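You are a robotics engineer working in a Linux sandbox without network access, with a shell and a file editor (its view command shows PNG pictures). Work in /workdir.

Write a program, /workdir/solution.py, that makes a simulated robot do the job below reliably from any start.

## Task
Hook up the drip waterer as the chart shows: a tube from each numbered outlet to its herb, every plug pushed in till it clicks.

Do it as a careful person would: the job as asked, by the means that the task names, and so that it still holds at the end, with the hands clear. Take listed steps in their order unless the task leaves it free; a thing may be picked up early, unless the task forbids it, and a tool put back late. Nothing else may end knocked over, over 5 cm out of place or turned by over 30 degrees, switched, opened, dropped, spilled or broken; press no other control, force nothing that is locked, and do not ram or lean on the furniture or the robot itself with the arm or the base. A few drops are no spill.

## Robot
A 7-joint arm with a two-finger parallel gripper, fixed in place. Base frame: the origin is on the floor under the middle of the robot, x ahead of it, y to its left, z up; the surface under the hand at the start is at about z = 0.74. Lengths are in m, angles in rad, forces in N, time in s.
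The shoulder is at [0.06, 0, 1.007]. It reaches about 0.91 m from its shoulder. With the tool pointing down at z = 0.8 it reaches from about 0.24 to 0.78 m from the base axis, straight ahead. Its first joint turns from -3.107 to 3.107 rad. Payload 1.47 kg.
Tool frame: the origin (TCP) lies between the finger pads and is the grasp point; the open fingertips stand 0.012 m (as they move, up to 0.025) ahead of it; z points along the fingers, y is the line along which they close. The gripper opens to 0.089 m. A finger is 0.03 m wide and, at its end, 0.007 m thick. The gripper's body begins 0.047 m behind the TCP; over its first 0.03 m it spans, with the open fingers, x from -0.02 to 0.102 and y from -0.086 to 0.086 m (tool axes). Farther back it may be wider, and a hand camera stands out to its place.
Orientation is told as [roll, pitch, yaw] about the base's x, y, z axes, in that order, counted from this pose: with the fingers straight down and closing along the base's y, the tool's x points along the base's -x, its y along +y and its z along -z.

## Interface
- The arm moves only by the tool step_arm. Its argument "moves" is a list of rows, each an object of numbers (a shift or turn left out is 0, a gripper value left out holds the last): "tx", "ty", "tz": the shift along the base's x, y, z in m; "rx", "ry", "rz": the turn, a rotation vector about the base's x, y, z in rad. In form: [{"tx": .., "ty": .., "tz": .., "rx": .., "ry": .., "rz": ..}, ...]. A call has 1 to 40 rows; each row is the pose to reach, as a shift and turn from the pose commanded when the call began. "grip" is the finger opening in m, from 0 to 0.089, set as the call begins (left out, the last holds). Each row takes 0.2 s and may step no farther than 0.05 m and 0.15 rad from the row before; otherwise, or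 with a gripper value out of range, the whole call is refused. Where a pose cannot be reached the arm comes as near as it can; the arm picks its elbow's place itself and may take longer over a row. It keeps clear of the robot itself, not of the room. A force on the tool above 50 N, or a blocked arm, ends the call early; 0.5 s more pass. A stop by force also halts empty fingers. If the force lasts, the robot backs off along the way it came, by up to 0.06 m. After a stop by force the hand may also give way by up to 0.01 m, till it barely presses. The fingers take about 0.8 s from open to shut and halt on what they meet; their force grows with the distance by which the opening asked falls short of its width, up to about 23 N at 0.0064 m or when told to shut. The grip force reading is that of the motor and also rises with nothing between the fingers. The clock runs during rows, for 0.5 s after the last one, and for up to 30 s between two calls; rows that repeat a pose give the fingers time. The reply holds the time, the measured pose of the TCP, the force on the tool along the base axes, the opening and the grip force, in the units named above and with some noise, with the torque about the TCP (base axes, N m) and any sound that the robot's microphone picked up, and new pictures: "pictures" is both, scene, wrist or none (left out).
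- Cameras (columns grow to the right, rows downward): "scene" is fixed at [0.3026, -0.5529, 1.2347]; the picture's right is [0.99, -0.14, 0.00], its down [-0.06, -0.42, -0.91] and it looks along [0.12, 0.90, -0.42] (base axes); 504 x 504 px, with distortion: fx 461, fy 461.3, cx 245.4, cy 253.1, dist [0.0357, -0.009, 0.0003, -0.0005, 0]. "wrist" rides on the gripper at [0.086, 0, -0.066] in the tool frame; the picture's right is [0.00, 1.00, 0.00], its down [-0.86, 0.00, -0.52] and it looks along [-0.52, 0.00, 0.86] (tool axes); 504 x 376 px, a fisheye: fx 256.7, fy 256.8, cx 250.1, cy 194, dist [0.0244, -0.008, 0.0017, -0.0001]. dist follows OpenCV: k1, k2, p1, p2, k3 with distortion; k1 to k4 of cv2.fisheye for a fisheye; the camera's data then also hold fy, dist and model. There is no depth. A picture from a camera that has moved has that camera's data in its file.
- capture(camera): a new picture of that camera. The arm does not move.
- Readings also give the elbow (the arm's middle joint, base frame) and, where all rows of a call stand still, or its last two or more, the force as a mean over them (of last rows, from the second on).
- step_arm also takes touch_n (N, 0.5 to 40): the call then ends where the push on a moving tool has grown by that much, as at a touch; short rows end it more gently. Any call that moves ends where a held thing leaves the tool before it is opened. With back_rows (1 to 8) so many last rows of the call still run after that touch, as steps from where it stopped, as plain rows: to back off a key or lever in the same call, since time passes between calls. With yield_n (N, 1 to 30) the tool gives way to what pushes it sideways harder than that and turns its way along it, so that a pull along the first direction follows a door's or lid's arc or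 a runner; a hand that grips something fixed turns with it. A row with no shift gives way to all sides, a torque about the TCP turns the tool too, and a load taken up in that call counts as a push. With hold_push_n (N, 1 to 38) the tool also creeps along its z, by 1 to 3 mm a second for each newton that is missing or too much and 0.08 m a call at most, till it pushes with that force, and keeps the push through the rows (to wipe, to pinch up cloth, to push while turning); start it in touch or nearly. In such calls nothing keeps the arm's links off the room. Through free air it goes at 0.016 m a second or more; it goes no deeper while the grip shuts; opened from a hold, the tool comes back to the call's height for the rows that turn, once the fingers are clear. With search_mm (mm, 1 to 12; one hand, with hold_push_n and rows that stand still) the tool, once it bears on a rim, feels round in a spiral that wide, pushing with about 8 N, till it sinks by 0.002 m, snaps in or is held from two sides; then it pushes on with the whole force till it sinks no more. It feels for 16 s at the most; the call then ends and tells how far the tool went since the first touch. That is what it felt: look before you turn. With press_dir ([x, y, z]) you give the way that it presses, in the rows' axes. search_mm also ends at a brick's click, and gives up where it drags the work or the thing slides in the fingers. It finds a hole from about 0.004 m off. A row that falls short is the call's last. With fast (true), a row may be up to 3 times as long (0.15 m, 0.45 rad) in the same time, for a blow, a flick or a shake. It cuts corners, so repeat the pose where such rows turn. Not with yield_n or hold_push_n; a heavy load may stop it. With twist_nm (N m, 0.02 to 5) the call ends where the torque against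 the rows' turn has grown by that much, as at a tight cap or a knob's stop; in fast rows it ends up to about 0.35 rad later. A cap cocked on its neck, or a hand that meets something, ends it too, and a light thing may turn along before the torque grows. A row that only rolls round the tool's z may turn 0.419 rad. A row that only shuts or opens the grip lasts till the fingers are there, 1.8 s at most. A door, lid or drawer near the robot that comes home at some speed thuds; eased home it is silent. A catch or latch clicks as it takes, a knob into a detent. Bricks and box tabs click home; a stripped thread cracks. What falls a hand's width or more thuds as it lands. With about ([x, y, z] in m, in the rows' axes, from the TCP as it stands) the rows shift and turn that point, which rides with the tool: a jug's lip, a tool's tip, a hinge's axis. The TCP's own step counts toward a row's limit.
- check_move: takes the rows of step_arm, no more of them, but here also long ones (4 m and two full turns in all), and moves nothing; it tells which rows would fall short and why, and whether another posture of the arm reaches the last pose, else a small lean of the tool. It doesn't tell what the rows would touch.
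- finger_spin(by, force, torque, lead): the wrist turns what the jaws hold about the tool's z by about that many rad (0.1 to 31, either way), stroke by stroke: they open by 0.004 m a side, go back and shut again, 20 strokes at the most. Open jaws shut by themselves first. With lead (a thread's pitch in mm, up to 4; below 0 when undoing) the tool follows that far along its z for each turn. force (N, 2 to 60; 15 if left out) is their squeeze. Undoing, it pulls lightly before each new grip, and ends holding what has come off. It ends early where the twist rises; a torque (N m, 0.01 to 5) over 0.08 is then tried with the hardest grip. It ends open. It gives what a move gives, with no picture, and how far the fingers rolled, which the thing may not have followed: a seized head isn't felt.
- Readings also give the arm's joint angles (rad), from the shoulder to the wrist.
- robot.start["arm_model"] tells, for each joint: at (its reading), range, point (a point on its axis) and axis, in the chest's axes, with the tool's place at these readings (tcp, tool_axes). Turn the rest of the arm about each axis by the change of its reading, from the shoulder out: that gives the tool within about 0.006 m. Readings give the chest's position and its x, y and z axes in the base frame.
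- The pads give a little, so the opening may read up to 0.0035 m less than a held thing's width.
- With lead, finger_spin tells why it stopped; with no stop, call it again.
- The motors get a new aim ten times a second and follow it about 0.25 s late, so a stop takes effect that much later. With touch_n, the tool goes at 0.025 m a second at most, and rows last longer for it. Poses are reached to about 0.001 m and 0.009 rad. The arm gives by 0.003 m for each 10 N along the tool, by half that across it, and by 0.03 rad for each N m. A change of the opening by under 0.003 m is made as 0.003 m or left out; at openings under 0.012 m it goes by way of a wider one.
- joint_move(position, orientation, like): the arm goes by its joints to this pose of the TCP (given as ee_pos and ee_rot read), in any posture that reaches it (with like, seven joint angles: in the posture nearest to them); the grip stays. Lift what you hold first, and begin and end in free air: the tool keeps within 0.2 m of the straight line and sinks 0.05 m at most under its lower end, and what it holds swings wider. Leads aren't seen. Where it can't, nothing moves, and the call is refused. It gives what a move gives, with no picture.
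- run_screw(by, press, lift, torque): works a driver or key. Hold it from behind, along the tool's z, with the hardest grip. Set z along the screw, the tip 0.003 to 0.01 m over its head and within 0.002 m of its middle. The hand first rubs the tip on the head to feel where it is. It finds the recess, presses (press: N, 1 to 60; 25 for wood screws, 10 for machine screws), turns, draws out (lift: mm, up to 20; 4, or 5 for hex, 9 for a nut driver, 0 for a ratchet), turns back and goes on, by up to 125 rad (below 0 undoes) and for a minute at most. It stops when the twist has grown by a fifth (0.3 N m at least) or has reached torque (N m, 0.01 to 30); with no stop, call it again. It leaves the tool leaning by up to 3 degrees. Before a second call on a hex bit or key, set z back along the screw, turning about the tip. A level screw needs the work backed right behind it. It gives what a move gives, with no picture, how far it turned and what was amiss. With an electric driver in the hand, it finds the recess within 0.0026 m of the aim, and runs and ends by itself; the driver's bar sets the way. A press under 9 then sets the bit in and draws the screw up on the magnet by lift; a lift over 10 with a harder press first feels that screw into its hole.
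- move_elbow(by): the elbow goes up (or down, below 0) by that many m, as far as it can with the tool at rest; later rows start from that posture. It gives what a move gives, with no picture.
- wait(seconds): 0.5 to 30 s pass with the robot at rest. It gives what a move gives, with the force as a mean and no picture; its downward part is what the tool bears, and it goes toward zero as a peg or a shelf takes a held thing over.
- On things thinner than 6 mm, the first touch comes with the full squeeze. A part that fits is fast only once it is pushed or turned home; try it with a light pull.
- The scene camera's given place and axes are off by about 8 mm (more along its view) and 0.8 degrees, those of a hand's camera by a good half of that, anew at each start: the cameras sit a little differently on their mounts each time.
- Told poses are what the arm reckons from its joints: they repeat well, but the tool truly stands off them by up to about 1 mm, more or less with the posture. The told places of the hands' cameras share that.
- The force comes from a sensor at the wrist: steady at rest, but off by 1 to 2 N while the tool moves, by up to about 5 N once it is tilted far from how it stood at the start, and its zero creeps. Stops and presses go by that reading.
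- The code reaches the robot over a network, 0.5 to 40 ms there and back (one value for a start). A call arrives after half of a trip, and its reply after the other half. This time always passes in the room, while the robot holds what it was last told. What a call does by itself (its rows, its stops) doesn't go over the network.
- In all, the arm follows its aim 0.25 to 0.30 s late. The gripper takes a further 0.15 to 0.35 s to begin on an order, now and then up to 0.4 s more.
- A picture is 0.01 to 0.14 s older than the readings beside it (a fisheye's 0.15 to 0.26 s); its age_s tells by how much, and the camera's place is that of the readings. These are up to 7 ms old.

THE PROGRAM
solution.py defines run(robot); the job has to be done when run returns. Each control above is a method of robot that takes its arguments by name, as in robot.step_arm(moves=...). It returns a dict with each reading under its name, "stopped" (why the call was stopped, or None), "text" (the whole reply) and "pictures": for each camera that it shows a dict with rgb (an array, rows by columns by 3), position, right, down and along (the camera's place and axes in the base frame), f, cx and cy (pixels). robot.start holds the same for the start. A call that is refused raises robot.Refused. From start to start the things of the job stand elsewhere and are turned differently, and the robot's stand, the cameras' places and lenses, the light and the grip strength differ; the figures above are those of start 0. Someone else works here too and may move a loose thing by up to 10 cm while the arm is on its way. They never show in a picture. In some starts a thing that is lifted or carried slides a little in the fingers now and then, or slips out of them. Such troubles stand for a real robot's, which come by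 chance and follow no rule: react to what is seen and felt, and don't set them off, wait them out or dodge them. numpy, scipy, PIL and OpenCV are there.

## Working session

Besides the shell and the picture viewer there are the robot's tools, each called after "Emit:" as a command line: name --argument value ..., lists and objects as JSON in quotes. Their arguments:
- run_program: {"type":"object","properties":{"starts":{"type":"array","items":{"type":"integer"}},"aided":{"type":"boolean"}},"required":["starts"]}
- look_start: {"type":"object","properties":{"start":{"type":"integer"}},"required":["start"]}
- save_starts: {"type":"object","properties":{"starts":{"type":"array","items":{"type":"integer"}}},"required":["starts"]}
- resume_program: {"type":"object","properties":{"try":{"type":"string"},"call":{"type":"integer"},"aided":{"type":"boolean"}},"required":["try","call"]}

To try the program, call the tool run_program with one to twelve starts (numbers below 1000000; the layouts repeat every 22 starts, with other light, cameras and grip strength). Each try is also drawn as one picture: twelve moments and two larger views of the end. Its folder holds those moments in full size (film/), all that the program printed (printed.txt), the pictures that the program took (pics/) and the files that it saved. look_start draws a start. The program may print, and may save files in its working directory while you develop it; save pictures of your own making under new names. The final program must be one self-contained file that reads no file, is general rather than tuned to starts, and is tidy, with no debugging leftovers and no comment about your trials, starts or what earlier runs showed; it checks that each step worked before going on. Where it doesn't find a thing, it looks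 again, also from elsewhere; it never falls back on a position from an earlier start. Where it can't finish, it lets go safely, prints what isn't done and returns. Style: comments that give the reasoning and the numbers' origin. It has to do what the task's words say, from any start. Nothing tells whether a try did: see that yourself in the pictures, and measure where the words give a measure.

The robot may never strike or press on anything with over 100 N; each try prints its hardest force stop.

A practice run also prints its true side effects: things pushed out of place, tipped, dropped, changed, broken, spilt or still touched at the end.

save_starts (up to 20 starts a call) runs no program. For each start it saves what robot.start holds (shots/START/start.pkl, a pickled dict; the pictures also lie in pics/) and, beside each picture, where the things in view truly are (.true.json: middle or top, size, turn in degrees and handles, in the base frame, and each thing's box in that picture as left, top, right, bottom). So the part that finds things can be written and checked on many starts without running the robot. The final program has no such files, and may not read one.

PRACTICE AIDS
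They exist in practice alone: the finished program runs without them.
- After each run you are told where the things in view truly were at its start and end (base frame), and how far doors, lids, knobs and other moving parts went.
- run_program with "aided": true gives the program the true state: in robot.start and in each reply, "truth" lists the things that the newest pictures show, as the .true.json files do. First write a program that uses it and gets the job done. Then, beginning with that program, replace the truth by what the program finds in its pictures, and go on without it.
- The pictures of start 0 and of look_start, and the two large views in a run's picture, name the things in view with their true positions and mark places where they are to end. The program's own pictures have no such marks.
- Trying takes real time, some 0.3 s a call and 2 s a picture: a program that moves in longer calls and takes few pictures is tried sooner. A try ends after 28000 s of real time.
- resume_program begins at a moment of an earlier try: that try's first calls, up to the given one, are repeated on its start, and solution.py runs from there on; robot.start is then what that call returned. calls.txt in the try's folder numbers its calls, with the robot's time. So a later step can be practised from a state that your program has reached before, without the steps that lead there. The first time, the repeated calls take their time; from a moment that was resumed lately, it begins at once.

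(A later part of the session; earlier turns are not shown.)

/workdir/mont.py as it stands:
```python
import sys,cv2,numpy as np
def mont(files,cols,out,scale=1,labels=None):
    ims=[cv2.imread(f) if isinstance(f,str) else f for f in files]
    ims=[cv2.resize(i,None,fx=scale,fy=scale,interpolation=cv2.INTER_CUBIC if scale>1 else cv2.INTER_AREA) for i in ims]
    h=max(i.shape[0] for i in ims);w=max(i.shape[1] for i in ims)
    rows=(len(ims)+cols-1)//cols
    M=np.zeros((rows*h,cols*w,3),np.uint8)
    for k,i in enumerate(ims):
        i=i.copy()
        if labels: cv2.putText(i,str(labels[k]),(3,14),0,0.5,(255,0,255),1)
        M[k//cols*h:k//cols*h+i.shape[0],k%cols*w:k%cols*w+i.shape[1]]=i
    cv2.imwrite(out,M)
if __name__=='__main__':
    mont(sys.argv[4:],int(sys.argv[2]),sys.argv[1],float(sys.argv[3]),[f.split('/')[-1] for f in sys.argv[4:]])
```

```bash
cd /workdir && ls -la && wc -l src/*.py && cat mk.py && cat dev.py
```

```text
total 188
drwxr-xr-x  9 agent agent  4096 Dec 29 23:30 .
drwxr-xr-x 22 root  root   4096 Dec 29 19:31 ..
drwxr-xr-x  2 agent agent  4096 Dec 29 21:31 __pycache__
-rw-r--r--  1 agent agent   656 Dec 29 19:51 cal0.npy
-rw-r--r--  1 agent agent  5435 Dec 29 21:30 dev.py
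-rw-r--r--  1 agent agent  4287 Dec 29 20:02 lib0.py
-rw-r--r--  1 agent agent   413 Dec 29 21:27 mk.py
-rw-r--r--  1 agent agent   762 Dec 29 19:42 mont.py
drwxr-xr-x  2 agent agent  4096 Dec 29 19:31 pics
-rw-r--r--  1 agent agent   325 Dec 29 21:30 rp.py
drwxr-xr-x 54 agent agent  4096 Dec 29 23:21 runs
drwxr-xr-x 48 agent agent  4096 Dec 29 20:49 shots
-rw-r--r--  1 agent agent 78517 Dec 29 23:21 solution.py
drwxr-xr-x  2 agent agent  4096 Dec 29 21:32 src
drwxr-xr-x  3 agent agent  4096 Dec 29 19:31 start0
-rw-r--r--  1 agent agent   384 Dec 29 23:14 t1.py
-rw-r--r--  1 agent agent  1503 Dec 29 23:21 t2.py
-rw-r--r--  1 agent agent   743 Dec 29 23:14 t3.py
-rw-r--r--  1 agent agent  3342 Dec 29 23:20 t4.py
-rw-r--r--  1 agent agent   878 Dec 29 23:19 t5.py
-rw-r--r--  1 agent agent   703 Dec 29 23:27 t6.py
-rw-r--r--  1 agent agent   422 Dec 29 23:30 t7.py
-rw-r--r--  1 agent agent  1087 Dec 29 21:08 t8.py
-rw-r--r--  1 agent agent   638 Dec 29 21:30 t9.py
-rw-r--r--  1 agent agent   989 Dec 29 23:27 tl.py
drwxr-xr-x  2 agent agent  4096 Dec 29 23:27 v
  175 src/a_base.py
  176 src/b_view.py
  201 src/c_plugs.py
  135 src/d_boxes.py
  111 src/e_tubes.py
   63 src/f_chart.py
  145 src/g_grasp.py
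  148 src/h_bench.py
  340 src/i_job.py
 1494 total
import sys
from dev import build
s=build()
if len(sys.argv)>1 and sys.argv[1]=='final':
    s=''.join(l for l in s.splitlines(True) if '#dbg' not in l)
    import re; s=re.sub(r'\n\n\n(?= +\S)','\n\n',s)
else:
    s=s.replace('def run(robot):','def run_(robot):')+"\n\ndef run(robot):\n    import sys; sys.path.insert(0,'/workdir')\n    import dev; dev.devrun(globals(),robot)\n"
open('solution.py','w').write(s)
import glob,json,pickle,os,sys,cv2,numpy as np
from mont import mont
def build():
    return ''.join(open(f).read() for f in sorted(glob.glob('/workdir/src/*.py')))
def load(f):
    p=json.load(open(f.replace('.png','.json'))); p['rgb']=cv2.imread(f)[...,::-1].copy(); return p
def core(g):
    open('/tmp/core_%d.py'%os.getpid(),'w').write(build()); exec(compile(build(),'/tmp/core_%d.py'%os.getpid(),'exec'),g)
def truth_plugs(s):
    P=[]
    for k in (s%22,s%22+22,s%22+44):
        for c in('wrist','scene'):
            f=f'/workdir/shots/{k}/pics/000_{c}.true.json'
            if os.path.exists(f):
                for t in json.load(open(f))['things']:
                    if t['name']=='tube plug' and all(np.linalg.norm(np.array(t['centre'])-p)>.004 for p in P): P.append(np.array(t['centre']))
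    return np.array(P)
def fake(f,opening=.0888):
    """reply for a saved picture; the tool pose from the start's camera-in-tool"""
    from scipy.spatial.transform import Rotation as Ro
    d=os.path.dirname(f); p=load(f); p0=json.load(open(d+'/000_wrist.json'))
    ax=lambda p:np.array([p['right'],p['down'],p['along']]).T
    R0=np.diag([-1.,1,-1]); s=int(d.split('start')[1].split('/')[0])
    r=pickle.load(open(f'/workdir/shots/{s}/start.pkl','rb')); Rt=Ro.from_euler('xyz',r['ee_rot']).as_matrix()@R0
    C=Rt.T@ax(p0); t=(np.array(p0['position'])-r['ee_pos'])@Rt
    R=Ro.from_matrix(ax(p)@C.T).as_matrix()
    return dict(pictures=dict(wrist=p),opening=opening,ee_pos=np.array(p['position'])-R@t,ee_rot=Ro.from_matrix(R@R0).as_euler('xyz'))
def draw(S,boxes,P,name='no_tube',z=.7428):
    M=S.level(name,z)[0]; M=cv2.cvtColor(np.clip(M*200,0,255).astype(np.uint8),cv2.COLOR_GRAY2BGR)
    c=lambda p:(S.cell(np.array(p))[...,::-1]*16).astype(np.int32)
    for b in boxes:
        if b.frame:
            for lo,hi in b.blocks(): cv2.polylines(M,[c(b.frame.to_base([[lo[0],lo[1],0],[lo[0],hi[1],0],[hi[0],hi[1],0],[hi[0],lo[1],0]]))],True,(255,255,0),1,16,4)
    cols=[(0,0,255),(0,255,0),(255,80,0),(0,255,255),(255,0,255)]; k=0
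    for i,p in enumerate(P):
        cv2.line(M,tuple(c(p.centre-p.axis*.013)),tuple(c(p.centre+p.axis*.024)),(0,120,255),2,16,4)
        if p.mate is not None and p.mate in P[i:]: cv2.polylines(M,[c(p.tube)],False,cols[k%5],1,16,4); k+=1
    return M[::-1,::-1][110:430,120:900].copy()
class Logged:
    """passes calls on, keeps the replies (without pixels) and a log"""
    def __init__(s,robot):
        import time
        s.r=robot; s.Refused=robot.Refused; s.start=robot.start; s.log=open('log.txt','w'); s.f=open('replies.pkl','wb'); s.n=0; s.t0=time.time(); s.keep('start',{},robot.start)
    def keep(s,name,kw,r):
        q=dict(r); q['pictures']={c:{k:(cv2.imencode('.png',np.asarray(v)[...,::-1])[1] if k=='rgb' else v) for k,v in p.items()} for c,p in (r.get('pictures') or {}).items()}
        pickle.dump((name,kw,q),s.f); s.f.flush()
    def say(s,*a):
        print(*a,file=s.log,flush=True)
    def __getattr__(s,name):
        def call(**kw):
            import time
            r=getattr(s.r,name)(**kw); s.n+=1; s.keep(name,kw,r)
            if name!='check_move' and 'ee_pos' in r:
                s.say(f"  #{s.n} {name[:4]} n{len(kw.get('moves',[]))}",{k:v for k,v in kw.items() if k not in('moves','pictures')} or '','PIC' if r.get('pictures') else '','t%.0f/%.0f'%(r['clock'],time.time()-s.t0),np.round(r['ee_pos'],4).tolist(),'F',np.round(r['wrist_force'],1).tolist(),'o',r['opening'],'j',np.round(r['joint angles'],1).tolist(),r.get('heard') or '',r['stopped'] or '')
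            else: s.say(f"  #{s.n} {name}",r.get('text','')[:200].replace('\n',' '))
            return r
        return call
def replies(d):
    out=[]; f=open(d+'/replies.pkl','rb')
    while True:
        try: name,kw,r=pickle.load(f)
        except Exception: return out
        for p in r['pictures'].values(): p['rgb']=cv2.imdecode(p['rgb'],1)[...,::-1].copy()
        out.append((name,kw,r))
def shots(d): return [r for _,_,r in replies(d) if 'wrist' in r['pictures']]
class Replay:
    class Refused(Exception): pass
    class End(BaseException): pass
    def __init__(s,d,upto=10**9): s.q=replies(d); s.start=s.q[0][2]; s.n=0; s.upto=upto
    def say(s,*a): print(*a)
    def __getattr__(s,name):
        def call(**kw):
            s.n+=1
            if s.n>=min(len(s.q),s.upto+1) or s.q[s.n][0]!=name: raise Replay.End(s.n)
            return s.q[s.n][2]
        return call
def devrun(g,robot,fn=None):
    """runs the program with logging; g = its globals"""
    import traceback
    np.set_printoptions(precision=4,suppress=True,linewidth=200)
    if not isinstance(robot,Replay): robot=Logged(robot)
    def say(*a): robot.say(*[round(float(x),4) if isinstance(x,(float,np.floating)) else x for x in a])
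    n=[0]
    def keep(tag,b,plugs):
        n[0]+=1
        say(tag,n[0],[x.quality for x in b.boxes],[(b.row.to_local(x.frame.origin)[:2].round(3).tolist(),round(float(x.frame.heading-b.row.heading)*57.3,1)) for x in b.boxes])
        if tag=='stock': say('   links',[(round(p.cost),round(sorted(p.regret.values())[1]),'S'*(bool(p.socket)+bool(p.mate.socket))) for i,p in enumerate(plugs) if p.mate in plugs[i:]])
        if not isinstance(robot,Replay): cv2.imwrite('map%02d.png'%n[0],draw(b.survey,b.boxes,plugs))
    g['say']=say; g['keep']=keep
    try: (fn or g['run_'])(robot)
    except Exception: say(traceback.format_exc()); print(traceback.format_exc()[-600:])
```

```bash
cd /workdir && cat src/a_base.py src/b_view.py src/c_plugs.py
```

```text
import itertools

import cv2
import numpy as np
from scipy import ndimage
from scipy.optimize import least_squares, linear_sum_assignment
from scipy.spatial import cKDTree
from scipy.spatial.transform import Rotation

TABLE = 0.74
SHOULDER = np.array([0.06, 0.0, 1.007])
UP = np.array([0.0, 0.0, 1.0])
DEG = np.pi / 180
CAMERA_IN_TOOL = np.array([0.086, 0.0, -0.066])
WIDE_OPEN = 0.089

PLUG_R = 0.0075
BODY = 0.025
STEM = 0.012
STEM_R = 0.003
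COLLAR = 0.010
TUBE_R = 0.00275
TUBE_LENGTH = 0.554
SOCKET_Z = TABLE + 0.0617
CUBE = 0.020


def ahead(heading):
    return np.array([np.cos(heading), np.sin(heading), 0.0])


def left_of(heading):
    return ahead(heading + np.pi / 2)


def wrap(angle):
    return (angle + np.pi) % (2 * np.pi) - np.pi


def bearing(vector):
    return np.arctan2(vector[..., 1], vector[..., 0])


def norm(vectors):
    return np.linalg.norm(vectors, axis=-1)


def at_height(point, z):
    return np.array([point[0], point[1], z])


# ---------------------------------------------------------------- the arm

FINGERS_DOWN = np.diag([1.0, -1.0, -1.0])


def attitude(heading, lean=0.0, roll=0.0):
    """Tool axes with the camera ahead along `heading`, the hand leaning back and rolled to the right."""
    return Rotation.from_euler('ZXY', [heading, roll, -lean]).as_matrix() @ FINGERS_DOWN


def tool_axes(reply):
    return Rotation.from_euler('xyz', reply['ee_rot']).as_matrix() @ np.diag([-1.0, 1.0, -1.0])


class Pose:
    def __init__(self, pos, heading, lean=0.0, roll=0.0):
        self.pos, self.heading, self.lean, self.roll = np.array(pos, float), heading, lean, roll

    @property
    def axes(self):
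        return attitude(self.heading, self.lean, self.roll)

    def shifted(self, shift):
        return Pose(self.pos + shift, self.heading, self.lean, self.roll)

    def at_height(self, z):
        return Pose(at_height(self.pos, z), self.heading, self.lean, self.roll)

    def wrist_turn(self):
        """About the reading of the last joint, which is 0 with the camera facing away from the base."""
        return wrap(bearing(self.pos - SHOULDER) - self.heading)

    def stretch(self):
        """Shoulder to wrist centre, which sits 0.247 behind the TCP and 0.076 to the side (arm model)."""
        z = self.axes[:, 2]
        out = self.pos - 0.247 * z - SHOULDER
        side = out - z * (out @ z)
        return norm(out - 0.076 * side / norm(side))


class Arm:
    def __init__(self, robot):
        self.robot, self.reply = robot, robot.start

    @property
    def pos(self):
        return np.array(self.reply['ee_pos'])

    @property
    def axes(self):
        return tool_axes(self.reply)

    @property
    def pose(self):
        heading, roll, pitch = Rotation.from_matrix(self.axes @ FINGERS_DOWN).as_euler('ZXY')
        return Pose(self.pos, heading, -pitch, roll)

    @property
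    def force(self):
        return np.array(self.reply.get('mean force') or self.reply['wrist_force'])

    @property
    def opening(self):
        return self.reply['opening']

    def step(self, rows, **options):
        keys = ('tx', 'ty', 'tz', 'rx', 'ry', 'rz')
        self.reply = self.robot.step_arm(moves=[dict(zip(keys, map(float, row))) for row in rows], **options)
        return self.reply

    def shift(self, shift, rows=1, rest=0, **options):
        return self.step([np.asarray(shift) * min(i + 1, rows) / rows for i in range(rows + rest)], **options)

    @property
    def wrist_turn(self):
        joint = self.reply['joint angles'][6]
        return joint + wrap(self.pose.wrist_turn() - joint)

    @staticmethod
    def yaw_between(start, goal, turn):
        """The change of heading, taken the way round that keeps the last joint off its stops."""
        swing = wrap(bearing(goal.pos - SHOULDER) - bearing(start.pos - SHOULDER))
        yaw = wrap(goal.heading - start.heading)
        return yaw + 2 * np.pi * np.round((turn + swing - yaw - goal.wrist_turn()) / (2 * np.pi))

    def path(self, goals, pace):
        """Poses along straight lines through the goals, `pace` metres or three times as many radians apart."""
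        start, turn, poses = self.pose, self.wrist_turn, []
        for goal in goals:
            change = np.array([self.yaw_between(start, goal, turn), goal.lean - start.lean, goal.roll - start.roll])
            count = int(np.ceil(max(1, norm(goal.pos - start.pos) / pace, np.abs(change).sum() / (3 * pace))))
            poses += [Pose(start.pos + (goal.pos - start.pos) * t, *([start.heading, start.lean, start.roll] + change * t))
                      for t in np.arange(1, count + 1) / count]
            start, turn = goal, goal.wrist_turn()
        return poses

    def rows_for(self, poses):
        pos, axes = self.pos, self.axes
        return [np.r_[p.pos - pos, Rotation.from_matrix(p.axes @ axes.T).as_rotvec()] for p in poses]

    def move(self, *goals, pace=0.045, rest=0, **options):
        """Goes through the goals in straight lines; True if it got to the last one."""
        poses = self.path(goals, pace)
        while poses:
            part, poses = poses[:20], poses[20:]
            if poses:
                self.step(self.rows_for(part), **{k: v for k, v in options.items() if k != 'pictures'})
            else:
                self.step(self.rows_for(part + part[-1:] * rest), **options)
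            if self.reply['stopped'] or norm(self.pos - part[-1].pos) > 0.004:
                return False
        return True

    def travel(self, goal, **options):
        """A move in free air, which swings round the base rather than cutting past it."""
        start = self.pose
        near, far = (at_height(p.pos - SHOULDER, 0.0) for p in (start, goal))
        swing, yaw = wrap(bearing(far) - bearing(near)), self.yaw_between(start, goal, self.wrist_turn)
        vias = []
        for t in np.linspace(0, 1, int(abs(swing) / 0.35) + 2)[1:-1]:
            pos = SHOULDER + ahead(bearing(near) + swing * t) * (norm(near) + (norm(far) - norm(near)) * t)
            vias.append(Pose(at_height(pos, start.pos[2] + (goal.pos[2] - start.pos[2]) * t), start.heading + yaw * t,
                             start.lean + (goal.lean - start.lean) * t, start.roll + (goal.roll - start.roll) * t))
        return self.move(*vias, goal, **options)


# ---------------------------------------------------------------- pictures

class View:
    """A picture of the hand camera. `mount` (turn, shift) corrects the camera's told place."""

    def __init__(self, reply, mount):
        picture = reply['pictures']['wrist']
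        self.rgb, self.opening = np.asarray(picture['rgb'], np.float32), reply['opening']
        self.tool_pos, self.tool_axes = np.array(reply['ee_pos']), tool_axes(reply)
        u, _, vt = np.linalg.svd(np.array([picture['right'], picture['down'], picture['along']]).T)
        self.told_axes, self.told_pos = u @ vt, np.array(picture['position'], float)
        self.focal = np.array([picture['f'], picture['fy']])
        self.centre = np.array([picture['cx'], picture['cy']])
        self.dist = np.array(picture['dist'])
        self.remount(mount)
        self.measure_colours()

    def measure_colours(self):
        """Colours are judged against the table's wood in the same picture, which cancels exposure and cast."""
        r, g, b = np.moveaxis(self.rgb, -1, 0)
        woody = (r > 1.03 * g) & (r < 1.45 * g) & (r > 1.25 * b) & (r > 50)
        self.wood = np.median(self.rgb[woody], axis=0) if woody.sum() > 500 else np.array([140.0, 115.0, 80.0])
        weights = np.array([0.299, 0.587, 0.114])
        self.light = (self.rgb @ weights / (self.wood @ weights)).astype(np.float32)
        # Black plastic may shine, but it stays grey, while the wood keeps its colour in the shade.
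        self.warmth = np.clip((r - b) / (self.wood[0] - self.wood[2]), 0, 0.8).astype(np.float32)
        self.tone = (np.minimum(self.light, 0.8) + self.warmth) / 2
        per_metre = self.focal[0] / max(self.pos[2] - TABLE, 0.1)
        soft = cv2.GaussianBlur(self.light, (0, 0), 0.6)
        ground = cv2.morphologyEx(soft, cv2.MORPH_CLOSE, disc(int(0.028 * per_metre)))
        # A tube shows a quarter of the brightness around it, its shadow two thirds.
        self.dark = np.clip((0.66 - self.light / np.maximum(ground, 0.05)) / 0.42, 0, 1)
        # Close up, deep shadows are told from rubber by their colour.
        soft_rgb = cv2.GaussianBlur(self.rgb, (0, 0), 0.8)
        brown = (1 - (soft_rgb[..., 2] + 3) / (soft_rgb[..., 0] + 3)) / (1 - self.wood[2] / self.wood[0])
        self.rubber = (np.clip(2 - 2 * brown, 0, 1) * np.clip(2 * self.dark, 0, 1)).astype(np.float32)
        red = cv2.GaussianBlur((r / self.wood[0] - g / self.wood[1]).astype(np.float32), (0, 0), 0.6)
        level = cv2.morphologyEx(np.maximum(red, 0), cv2.MORPH_OPEN, disc(int(0.034 * per_metre)))
        self.orange = np.clip((red - level) / 0.35, 0, 1.5)
        self.seen = self.clear_of_hand()
        self.lit = self.seen * np.clip((ground - 0.25) / 0.2, 0.05, 1)

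    def clear_of_hand(self):
        """1 where the picture shows the room, 0 on the fingers, the palm and the lens's black corners."""
        rows, columns = np.indices(self.light.shape)
        mask = (np.hypot(columns - self.centre[0], rows - self.centre[1]) < 272) & (rows < 345)
        mask = mask.astype(np.uint8)
        half = self.opening / 2
        for side in (-1, 1):
            corners = [[x, side * y, z] for x in (-0.015, 0.015) for y, z in
                       ((half, 0.02), (half + 0.012, 0.02), (half, -0.02), (0.075, -0.045))]
            hull = cv2.convexHull(self.project_tool(corners).astype(np.int32))
            cv2.fillConvexPoly(mask, hull, 0)
            cv2.polylines(mask, [hull], True, 0, 16)
        mask[:2], mask[:, :2], mask[:, -2:] = 0, 0, 0
        return mask.astype(np.float32)

    def remount(self, mount):
        self.axes = self.told_axes @ Rotation.from_rotvec(mount[:3]).as_matrix()
        self.pos = self.told_pos + self.told_axes @ mount[3:]

    def spread(self, angle):
        k, a2 = self.dist, angle * angle
        return 1 + a2 * (k[0] + a2 * (k[1] + a2 * (k[2] + a2 * k[3])))

    def project(self, points):
        q = (points - self.pos) @ self.axes
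        off = np.hypot(q[..., 0], q[..., 1]) + 1e-12
        angle = np.arctan2(off, q[..., 2])
        return q[..., :2] * (angle * self.spread(np.minimum(angle, 1.5)) / off)[..., None] * self.focal + self.centre

    def project_tool(self, points):
        return self.project(self.tool_pos + np.asarray(points) @ self.tool_axes.T)

    def ray(self, pixels):
        m = (np.asarray(pixels, float) - self.centre) / self.focal
        off = norm(m) + 1e-12
        angle = off
        for _ in range(6):
            angle = off / self.spread(angle)
        return np.concatenate([m * (np.sin(angle) / off)[..., None], np.cos(angle)[..., None]], -1) @ self.axes.T

    def on_level(self, pixels, z):
        ray = self.ray(pixels)
        return self.pos + ray * ((z - self.pos[2]) / np.minimum(ray[..., 2], -1e-3))[..., None]

    def sample(self, image, points):
        """Values of an image of this view at points of the room; 0 outside the picture."""
        pixels = self.project(points).astype(np.float32)
        flat = pixels.reshape(-1, 2)
        padded = np.zeros((-(-len(flat) // 1024) * 1024, 2), np.float32)
        padded[:len(flat)] = flat
        values = cv2.remap(image, padded.reshape(-1, 1024, 2), None, cv2.INTER_LINEAR)
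        return values.reshape(len(padded), *image.shape[2:])[:len(flat)].reshape(pixels.shape[:-1] + image.shape[2:])


class Frame:
    """A level frame: u ahead along `heading`, v to its left, z as in the base frame."""

    def __init__(self, origin, heading):
        self.origin, self.heading = at_height(origin, 0.0), heading
        self.axes = np.array([ahead(heading), left_of(heading), UP])

    def to_base(self, local):
        return self.origin + np.asarray(local, float) @ self.axes

    def to_local(self, points):
        return (np.asarray(points) - self.origin) @ self.axes.T

    def grid(self, us, vs, z):
        u, v = np.meshgrid(us, vs, indexing='ij')
        return self.to_base(np.stack([u, v, np.full_like(u, z)], -1))


def disc(width):
    return cv2.getStructuringElement(cv2.MORPH_ELLIPSE, (width | 1, width | 1))


class Survey:
    """Several views laid over one another at any height: things at that height coincide, others smear out."""
    STEP = 0.0015
    CORNER = np.array([-0.48, -0.80])
    SHAPE = (490, 1000)
    PITCH = 1 / 280     # of the straightened pictures, in metres aside per metre down

    def __init__(self, views, frame):
        self.views, self.frame, self.layers = views, frame, []
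        for view in views:
            rays = frame.grid(np.arange(-400, 400) * self.PITCH, np.arange(-520, 520) * self.PITCH, -1.0) - frame.origin
            pixels = view.project(view.pos + rays).astype(np.float32)
            readable = view.lit * (1 - 0.9 * np.minimum(view.orange, 1))
            features = dict(orange=(view.orange, view.seen), warmth=(view.warmth, view.seen),
                            dark=(view.dark, readable), no_tube=((1 - view.dark) ** 2, readable))
            self.layers.append({name: cv2.remap(np.dstack([value * weight, weight]), pixels, None, cv2.INTER_LINEAR)
                                for name, (value, weight) in features.items()})

    def level(self, name, z):
        """Mean of a feature over the views that see it, and the number of those views."""
        total = np.zeros(self.SHAPE + (2,), np.float32)
        for view, layers in zip(self.views, self.layers):
            u, v, height = self.frame.to_local(view.pos)
            scale = 1 / ((height - z) * self.PITCH)
            warp = np.array([[self.STEP * scale, 0, (self.CORNER[1] - v) * scale + 520],
                             [0, self.STEP * scale, (self.CORNER[0] - u) * scale + 400]])
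            total += cv2.warpAffine(layers[name], warp, self.SHAPE[::-1], flags=cv2.INTER_LINEAR | cv2.WARP_INVERSE_MAP)
        return total[..., 0] / np.maximum(total[..., 1], 1e-3), total[..., 1]

    def point(self, cell, z):
        uv = self.CORNER + np.asarray(cell) * self.STEP
        return self.frame.to_base(np.concatenate([uv, np.full(uv.shape[:-1] + (1,), z)], -1))

    def cell(self, points):
        return (self.frame.to_local(points)[..., :2] - self.CORNER) / self.STEP


def tube_bundle(view):
    """Frame at the middle of the tubes that one picture shows, facing across them and away from the robot."""
    step = 0.0025
    span = np.arange(-0.6, 0.6, step)
    points = Frame(view.pos, 0.0).grid(span, span, TABLE + TUBE_R)
    rgb = view.sample(view.rgb, points)
    # Closing wipes out whatever is thin and dark; a tube is such a line with yellow-brown wood all round.
    ground = cv2.morphologyEx(rgb, cv2.MORPH_CLOSE, disc(9))
    wood = (ground[..., 0] > 1.3 * ground[..., 2]) & (ground[..., 0] > ground[..., 1]) & (ground[..., 0] > 70)
    line = (rgb[..., 0] < 0.55 * ground[..., 0]) & ndimage.binary_erosion(wood, iterations=2)
    labels, _ = ndimage.label(line, np.ones((3, 3)))
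    line &= np.bincount(labels.ravel())[labels] > 100
    if line.sum() < 400:
        return None
    soft = cv2.GaussianBlur(line.astype(np.float32), (0, 0), 1.5)
    gx, gy = np.gradient(soft)
    heading = 0.5 * np.arctan2(2 * (gx * gy).sum(), (gx * gx - gy * gy).sum())
    middle = np.median(points[line], axis=0)
    return Frame(middle, heading if ahead(heading) @ (middle - SHOULDER) > 0 else wrap(heading + np.pi))


# ---------------------------------------------------------------- plugs

class Plug:
    """Centre of the orange body and the way its stem points."""

    def __init__(self, centre, heading, pitch=0.0):
        self.centre, self.heading, self.pitch = np.array(centre, float), heading, pitch
        self.socket = None      # the socket it sits in
        self.mate = None        # the plug at the other end of its tube
        self.tube = None        # points of that tube, from this end on
        self.regret = {}        # by how much the tubes fit worse if another plug is taken as the mate
        self.troubles = 0       # failed tries at taking it where it lies now

    @property
    def axis(self):
        return ahead(self.heading) * np.cos(self.pitch) + UP * np.sin(self.pitch)

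    @property
    def shoulder(self):
        return self.centre + self.axis * BODY / 2

    @property
    def rear(self):
        return self.centre - self.axis * (BODY / 2 + COLLAR)

    def reversed(self):
        return Plug(self.centre, wrap(self.heading + np.pi), -self.pitch)


def rod_cover(rays, eye, plug, first, last, radius, blur):
    """How much of each pixel a rod along the plug's axis covers; it runs from `first` to `last` on that axis."""
    axis, to_eye = plug.axis, eye - plug.centre
    cos = rays @ axis
    sin = np.sqrt(np.maximum(1 - cos * cos, 1e-3))
    beside = np.cross(axis, rays) @ to_eye / sin
    along = (to_eye @ axis - cos * (rays @ to_eye)) / (sin * sin)
    end_face = np.sqrt(np.maximum(radius ** 2 - beside ** 2, 1e-8)) * np.abs(cos) / sin
    inside = ((last - first) / 2 + end_face - np.abs(along - (first + last) / 2)) * sin
    return (1 + np.tanh((radius - np.abs(beside)) / blur)) * (1 + np.tanh(inside / blur)) / 4


def patch_around(view, point, radius):
    """Rows and columns of the clear pixels within `radius` of a point, as seen from the camera."""
    size = radius * view.focal[0] / norm(point - view.pos)
    column, row = view.project(point)
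    span = np.arange(-int(size) - 1, int(size) + 2)
    rows, columns = (a.ravel() for a in np.meshgrid(span + int(row), span + int(column)))
    near = ((np.hypot(columns - column, rows - row) < size) & (rows >= 0) & (columns >= 0)
            & (rows < view.seen.shape[0]) & (columns < view.seen.shape[1]))
    rows, columns = rows[near], columns[near]
    clear = view.seen[rows, columns] > 0.5
    return rows[clear], columns[clear], clear.sum() / (np.pi * size * size)


def fit_plug(views, guess, others=()):
    """Fits the plug's outline to the pictures; also returns how much of that outline is orange."""
    patches = []
    for view in views:
        rows, columns, share = patch_around(view, guess.centre, 0.028)
        if share > 0.7 and norm(guess.centre - view.pos) < 0.62:
            rays = view.ray(np.c_[columns, rows])
            blur = 1.1 * norm(guess.centre - view.pos) / view.focal[0]
            free = np.ones(len(rays))
            for other in others:
                if norm(other.centre - guess.centre) < 0.05:
                    free *= 1 - rod_cover(rays, view.pos, other, -BODY / 2 - blur, BODY / 2 + blur, PLUG_R + blur, blur)
            orange = view.orange[rows, columns]
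            full = max(np.percentile(orange, 92), 0.5)
            patches.append((view.pos, rays, blur, free, np.minimum(orange / full, 1), view.dark[rows, columns]))
    if not patches:
        return guess, 0.0

    def plug_at(x):
        return Plug(guess.centre + x[:3], wrap(guess.heading + x[3]), guess.pitch + x[4])

    def outlines(x):
        plug = plug_at(x)
        for eye, rays, blur, free, orange, dark in patches:
            # The orange bleeds into its surroundings; by how much is fitted too.
            half, radius = BODY / 2 + x[5], PLUG_R + x[6]
            body = rod_cover(rays, eye, plug, -half, half, radius, blur)
            near = np.sign((eye - plug.centre) @ plug.axis)
            ends = [rod_cover(rays, eye, plug, *sorted([s * half, s * (half + COLLAR)]), STEM_R, blur) for s in (near, -near)]
            yield body * (1 - ends[0]), np.maximum(ends[0], ends[1]) * (1 - body), free, orange, dark

    def misfit(x):
        parts = [np.r_[(body - orange) * free, 0.7 * ends * (1 - dark) * free]
                 for body, ends, free, orange, dark in outlines(x)]
        # Where the pictures don't say otherwise, a plug keeps its height and lies level.
        return np.concatenate(parts + [[x[2] * 60, (guess.pitch + x[4]) * 6, x[5] * 500, x[6] * 500]])

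    x = least_squares(misfit, np.zeros(7), x_scale=[0.003] * 3 + [0.15] * 2 + [0.001] * 2, max_nfev=12, ftol=2e-3).x
    shares = [(body * orange * free).sum() / max((body * free).sum(), 1) for body, _, free, orange, _ in outlines(x)]
    fit_plug.x = x  #dbg
    return plug_at(x), float(np.median(shares))


def find_plugs(survey, barred=lambda point: False, known=(), most=10):
    """Loose plugs on and near the table: orange bars with a dark piece at each end."""
    views, span = survey.views, np.arange(-17, 18) * survey.STEP
    i, j = np.meshgrid(span, span, indexing='ij')
    turns, body_kernels, end_kernels = np.arange(12) * np.pi / 12, [], []
    for turn in turns:
        along, beside = np.abs(i * np.cos(turn) + j * np.sin(turn)), np.abs(j * np.cos(turn) - i * np.sin(turn))
        body = (along < 0.012) & (beside < 0.006)
        flank = (along < 0.012) & (beside > 0.010) & (beside < 0.016)
        ends = (along > 0.015) & (along < 0.023) & (beside < 0.003)
        body_kernels.append((body / body.sum() - 0.5 * flank / flank.sum() - 0.5 * ends / ends.sum()).ravel())
        end_kernels.append(0.3 * (ends / ends.sum()).ravel())
    candidates = []
    for lift in (0, -0.022, 0.022, 0.047, 0.075, 0.105):
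        z = TABLE + PLUG_R + lift
        (orange, count), (dark, _) = survey.level('orange', z), survey.level('dark', z)
        orange = np.minimum(orange, 1)
        spots = np.argwhere(((cv2.blur(orange, (7, 7)) > 0.4) & (count > 1.2))[17:-17, 17:-17])
        windows = [np.lib.stride_tricks.sliding_window_view(m, i.shape)[tuple(spots.T)].reshape(len(spots), i.size)
                   for m in (orange, dark)]
        scores = windows[0] @ np.array(body_kernels).T + windows[1] @ np.array(end_kernels).T
        best = np.zeros(orange.shape)
        best[tuple(spots.T)] = scores.max(1)
        for k in np.nonzero((scores.max(1) > 0.35) & (best == ndimage.maximum_filter(best, 7))[tuple(spots.T)])[0]:
            guess = Plug(survey.point(spots[k] + 17, z), survey.frame.heading + turns[scores[k].argmax()])
            candidates.append((scores[k].max() + 0.1 * (lift == 0), guess))
    plugs = []
    for _, guess in sorted(candidates, key=lambda c: -c[0])[:80]:
        taken = list(known) + plugs
        if len(plugs) < most and not barred(guess.centre) and unexplained_orange(views, guess, taken) > 0.35:
            plug, share = fit_plug(views, guess, taken)
            if share > 0.55 and not barred(plug.centre) and all(norm(plug.centre - p.centre) > 0.011 for p in taken):
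                plugs.append(plug)
    return plugs


def unexplained_orange(views, guess, plugs):
    """Orange along a guessed plug that the plugs already found don't account for."""
    points = guess.centre + np.linspace(-0.01, 0.01, 5)[:, None] * guess.axis
    shares = []
    for view in views:
        if view.sample(view.seen, points).min() > 0.5:
            rays = (points - view.pos) / norm(points - view.pos)[:, None]
            orange = np.minimum(view.sample(view.orange, points), 1)
            for plug in plugs:
                orange = orange * (1 - rod_cover(rays, view.pos, plug, -0.015, 0.015, 0.0095, 0.001))
            shares.append(orange.mean())
    return np.median(shares) if shares else 0.0


def fingertip_corners(view, side):
    half = view.opening / 2
    return view.project_tool([[x, side * y, 0.012] for x in (-0.015, 0.015) for y in (half, half + 0.007)])


def fingertip_extents(views):
    """How far the open fingers reach in the picture: up, inward and between. They alone are dark in every view."""
    bright = cv2.resize(np.percentile([v.light for v in views], 85, axis=0), None, fx=4, fy=4,
                        interpolation=cv2.INTER_CUBIC)
    extents = []
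    for side in (-1, 1):
        corners = fingertip_corners(views[0], side)
        (left, top), (right, bottom) = ((corners.min(0) - 25) * 4).astype(int), ((corners.max(0) + 12) * 4).astype(int)
        window = bright[top:bottom, left:right]
        labels, _ = ndimage.label(window < (np.percentile(window, 5) + np.percentile(window, 70)) / 2)
        rows, columns = np.nonzero(labels == 1 + np.argmax(np.bincount(labels.ravel())[1:]))
        pixels = (np.c_[columns + left, rows + top] + 0.5) / 4 - 0.5
        ways = np.array([[0.0, -1.0], [-side, 0.0], [-side * 0.94, -0.34]])
        extents.append((side, ways, (pixels @ ways.T).max(0)))
    return extents


def calibrate(views, plugs, mount):
    """The camera's true place on the hand: the one at which all views agree about where the plugs are."""
    lone = [p for p in plugs if all(q is p or norm(q.centre - p.centre) > 0.035 for q in plugs)]
    centres = np.array([p.centre for p in lone])
    sightings = []
    for view in views:
        for k, centre in enumerate(centres):
            rows, columns, share = patch_around(view, centre, 0.026)
            way = centre - view.pos
            if share > 0.9 and -way[2] > 0.62 * norm(way):
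                orange = view.orange[rows, columns]
                weight = np.clip(orange / max(np.percentile(orange, 92), 0.5) - 0.25, 0, 0.5)
                if weight.sum() > 0.05 * len(rows):
                    sightings.append((view, k, np.c_[columns, rows].T @ weight / weight.sum()))
    extents = fingertip_extents(views)

    def misfit(x):
        points = x[6:].reshape(-1, 3)
        for view in views:
            view.remount(x[:6])
        errors = [(view.project(points[k]) - pixel) / 0.4 for view, k, pixel in sightings]
        errors += [((fingertip_corners(views[0], side) @ ways.T).max(0) - extent) / 0.5
                   for side, ways, extent in extents]
        # The mount is told to about 0.5 degrees and 5 mm; most plugs lie flat on the table.
        return np.concatenate(errors + [x[:3] / (0.5 * DEG), x[3:6] / 0.005, (points[:, 2] - TABLE - PLUG_R) / 0.0005])

    x = least_squares(misfit, np.r_[mount, centres.ravel()], loss='soft_l1', x_scale=0.001, max_nfev=30).x
    for view in views:
        view.remount(x[:6])
    return x[:6]
```

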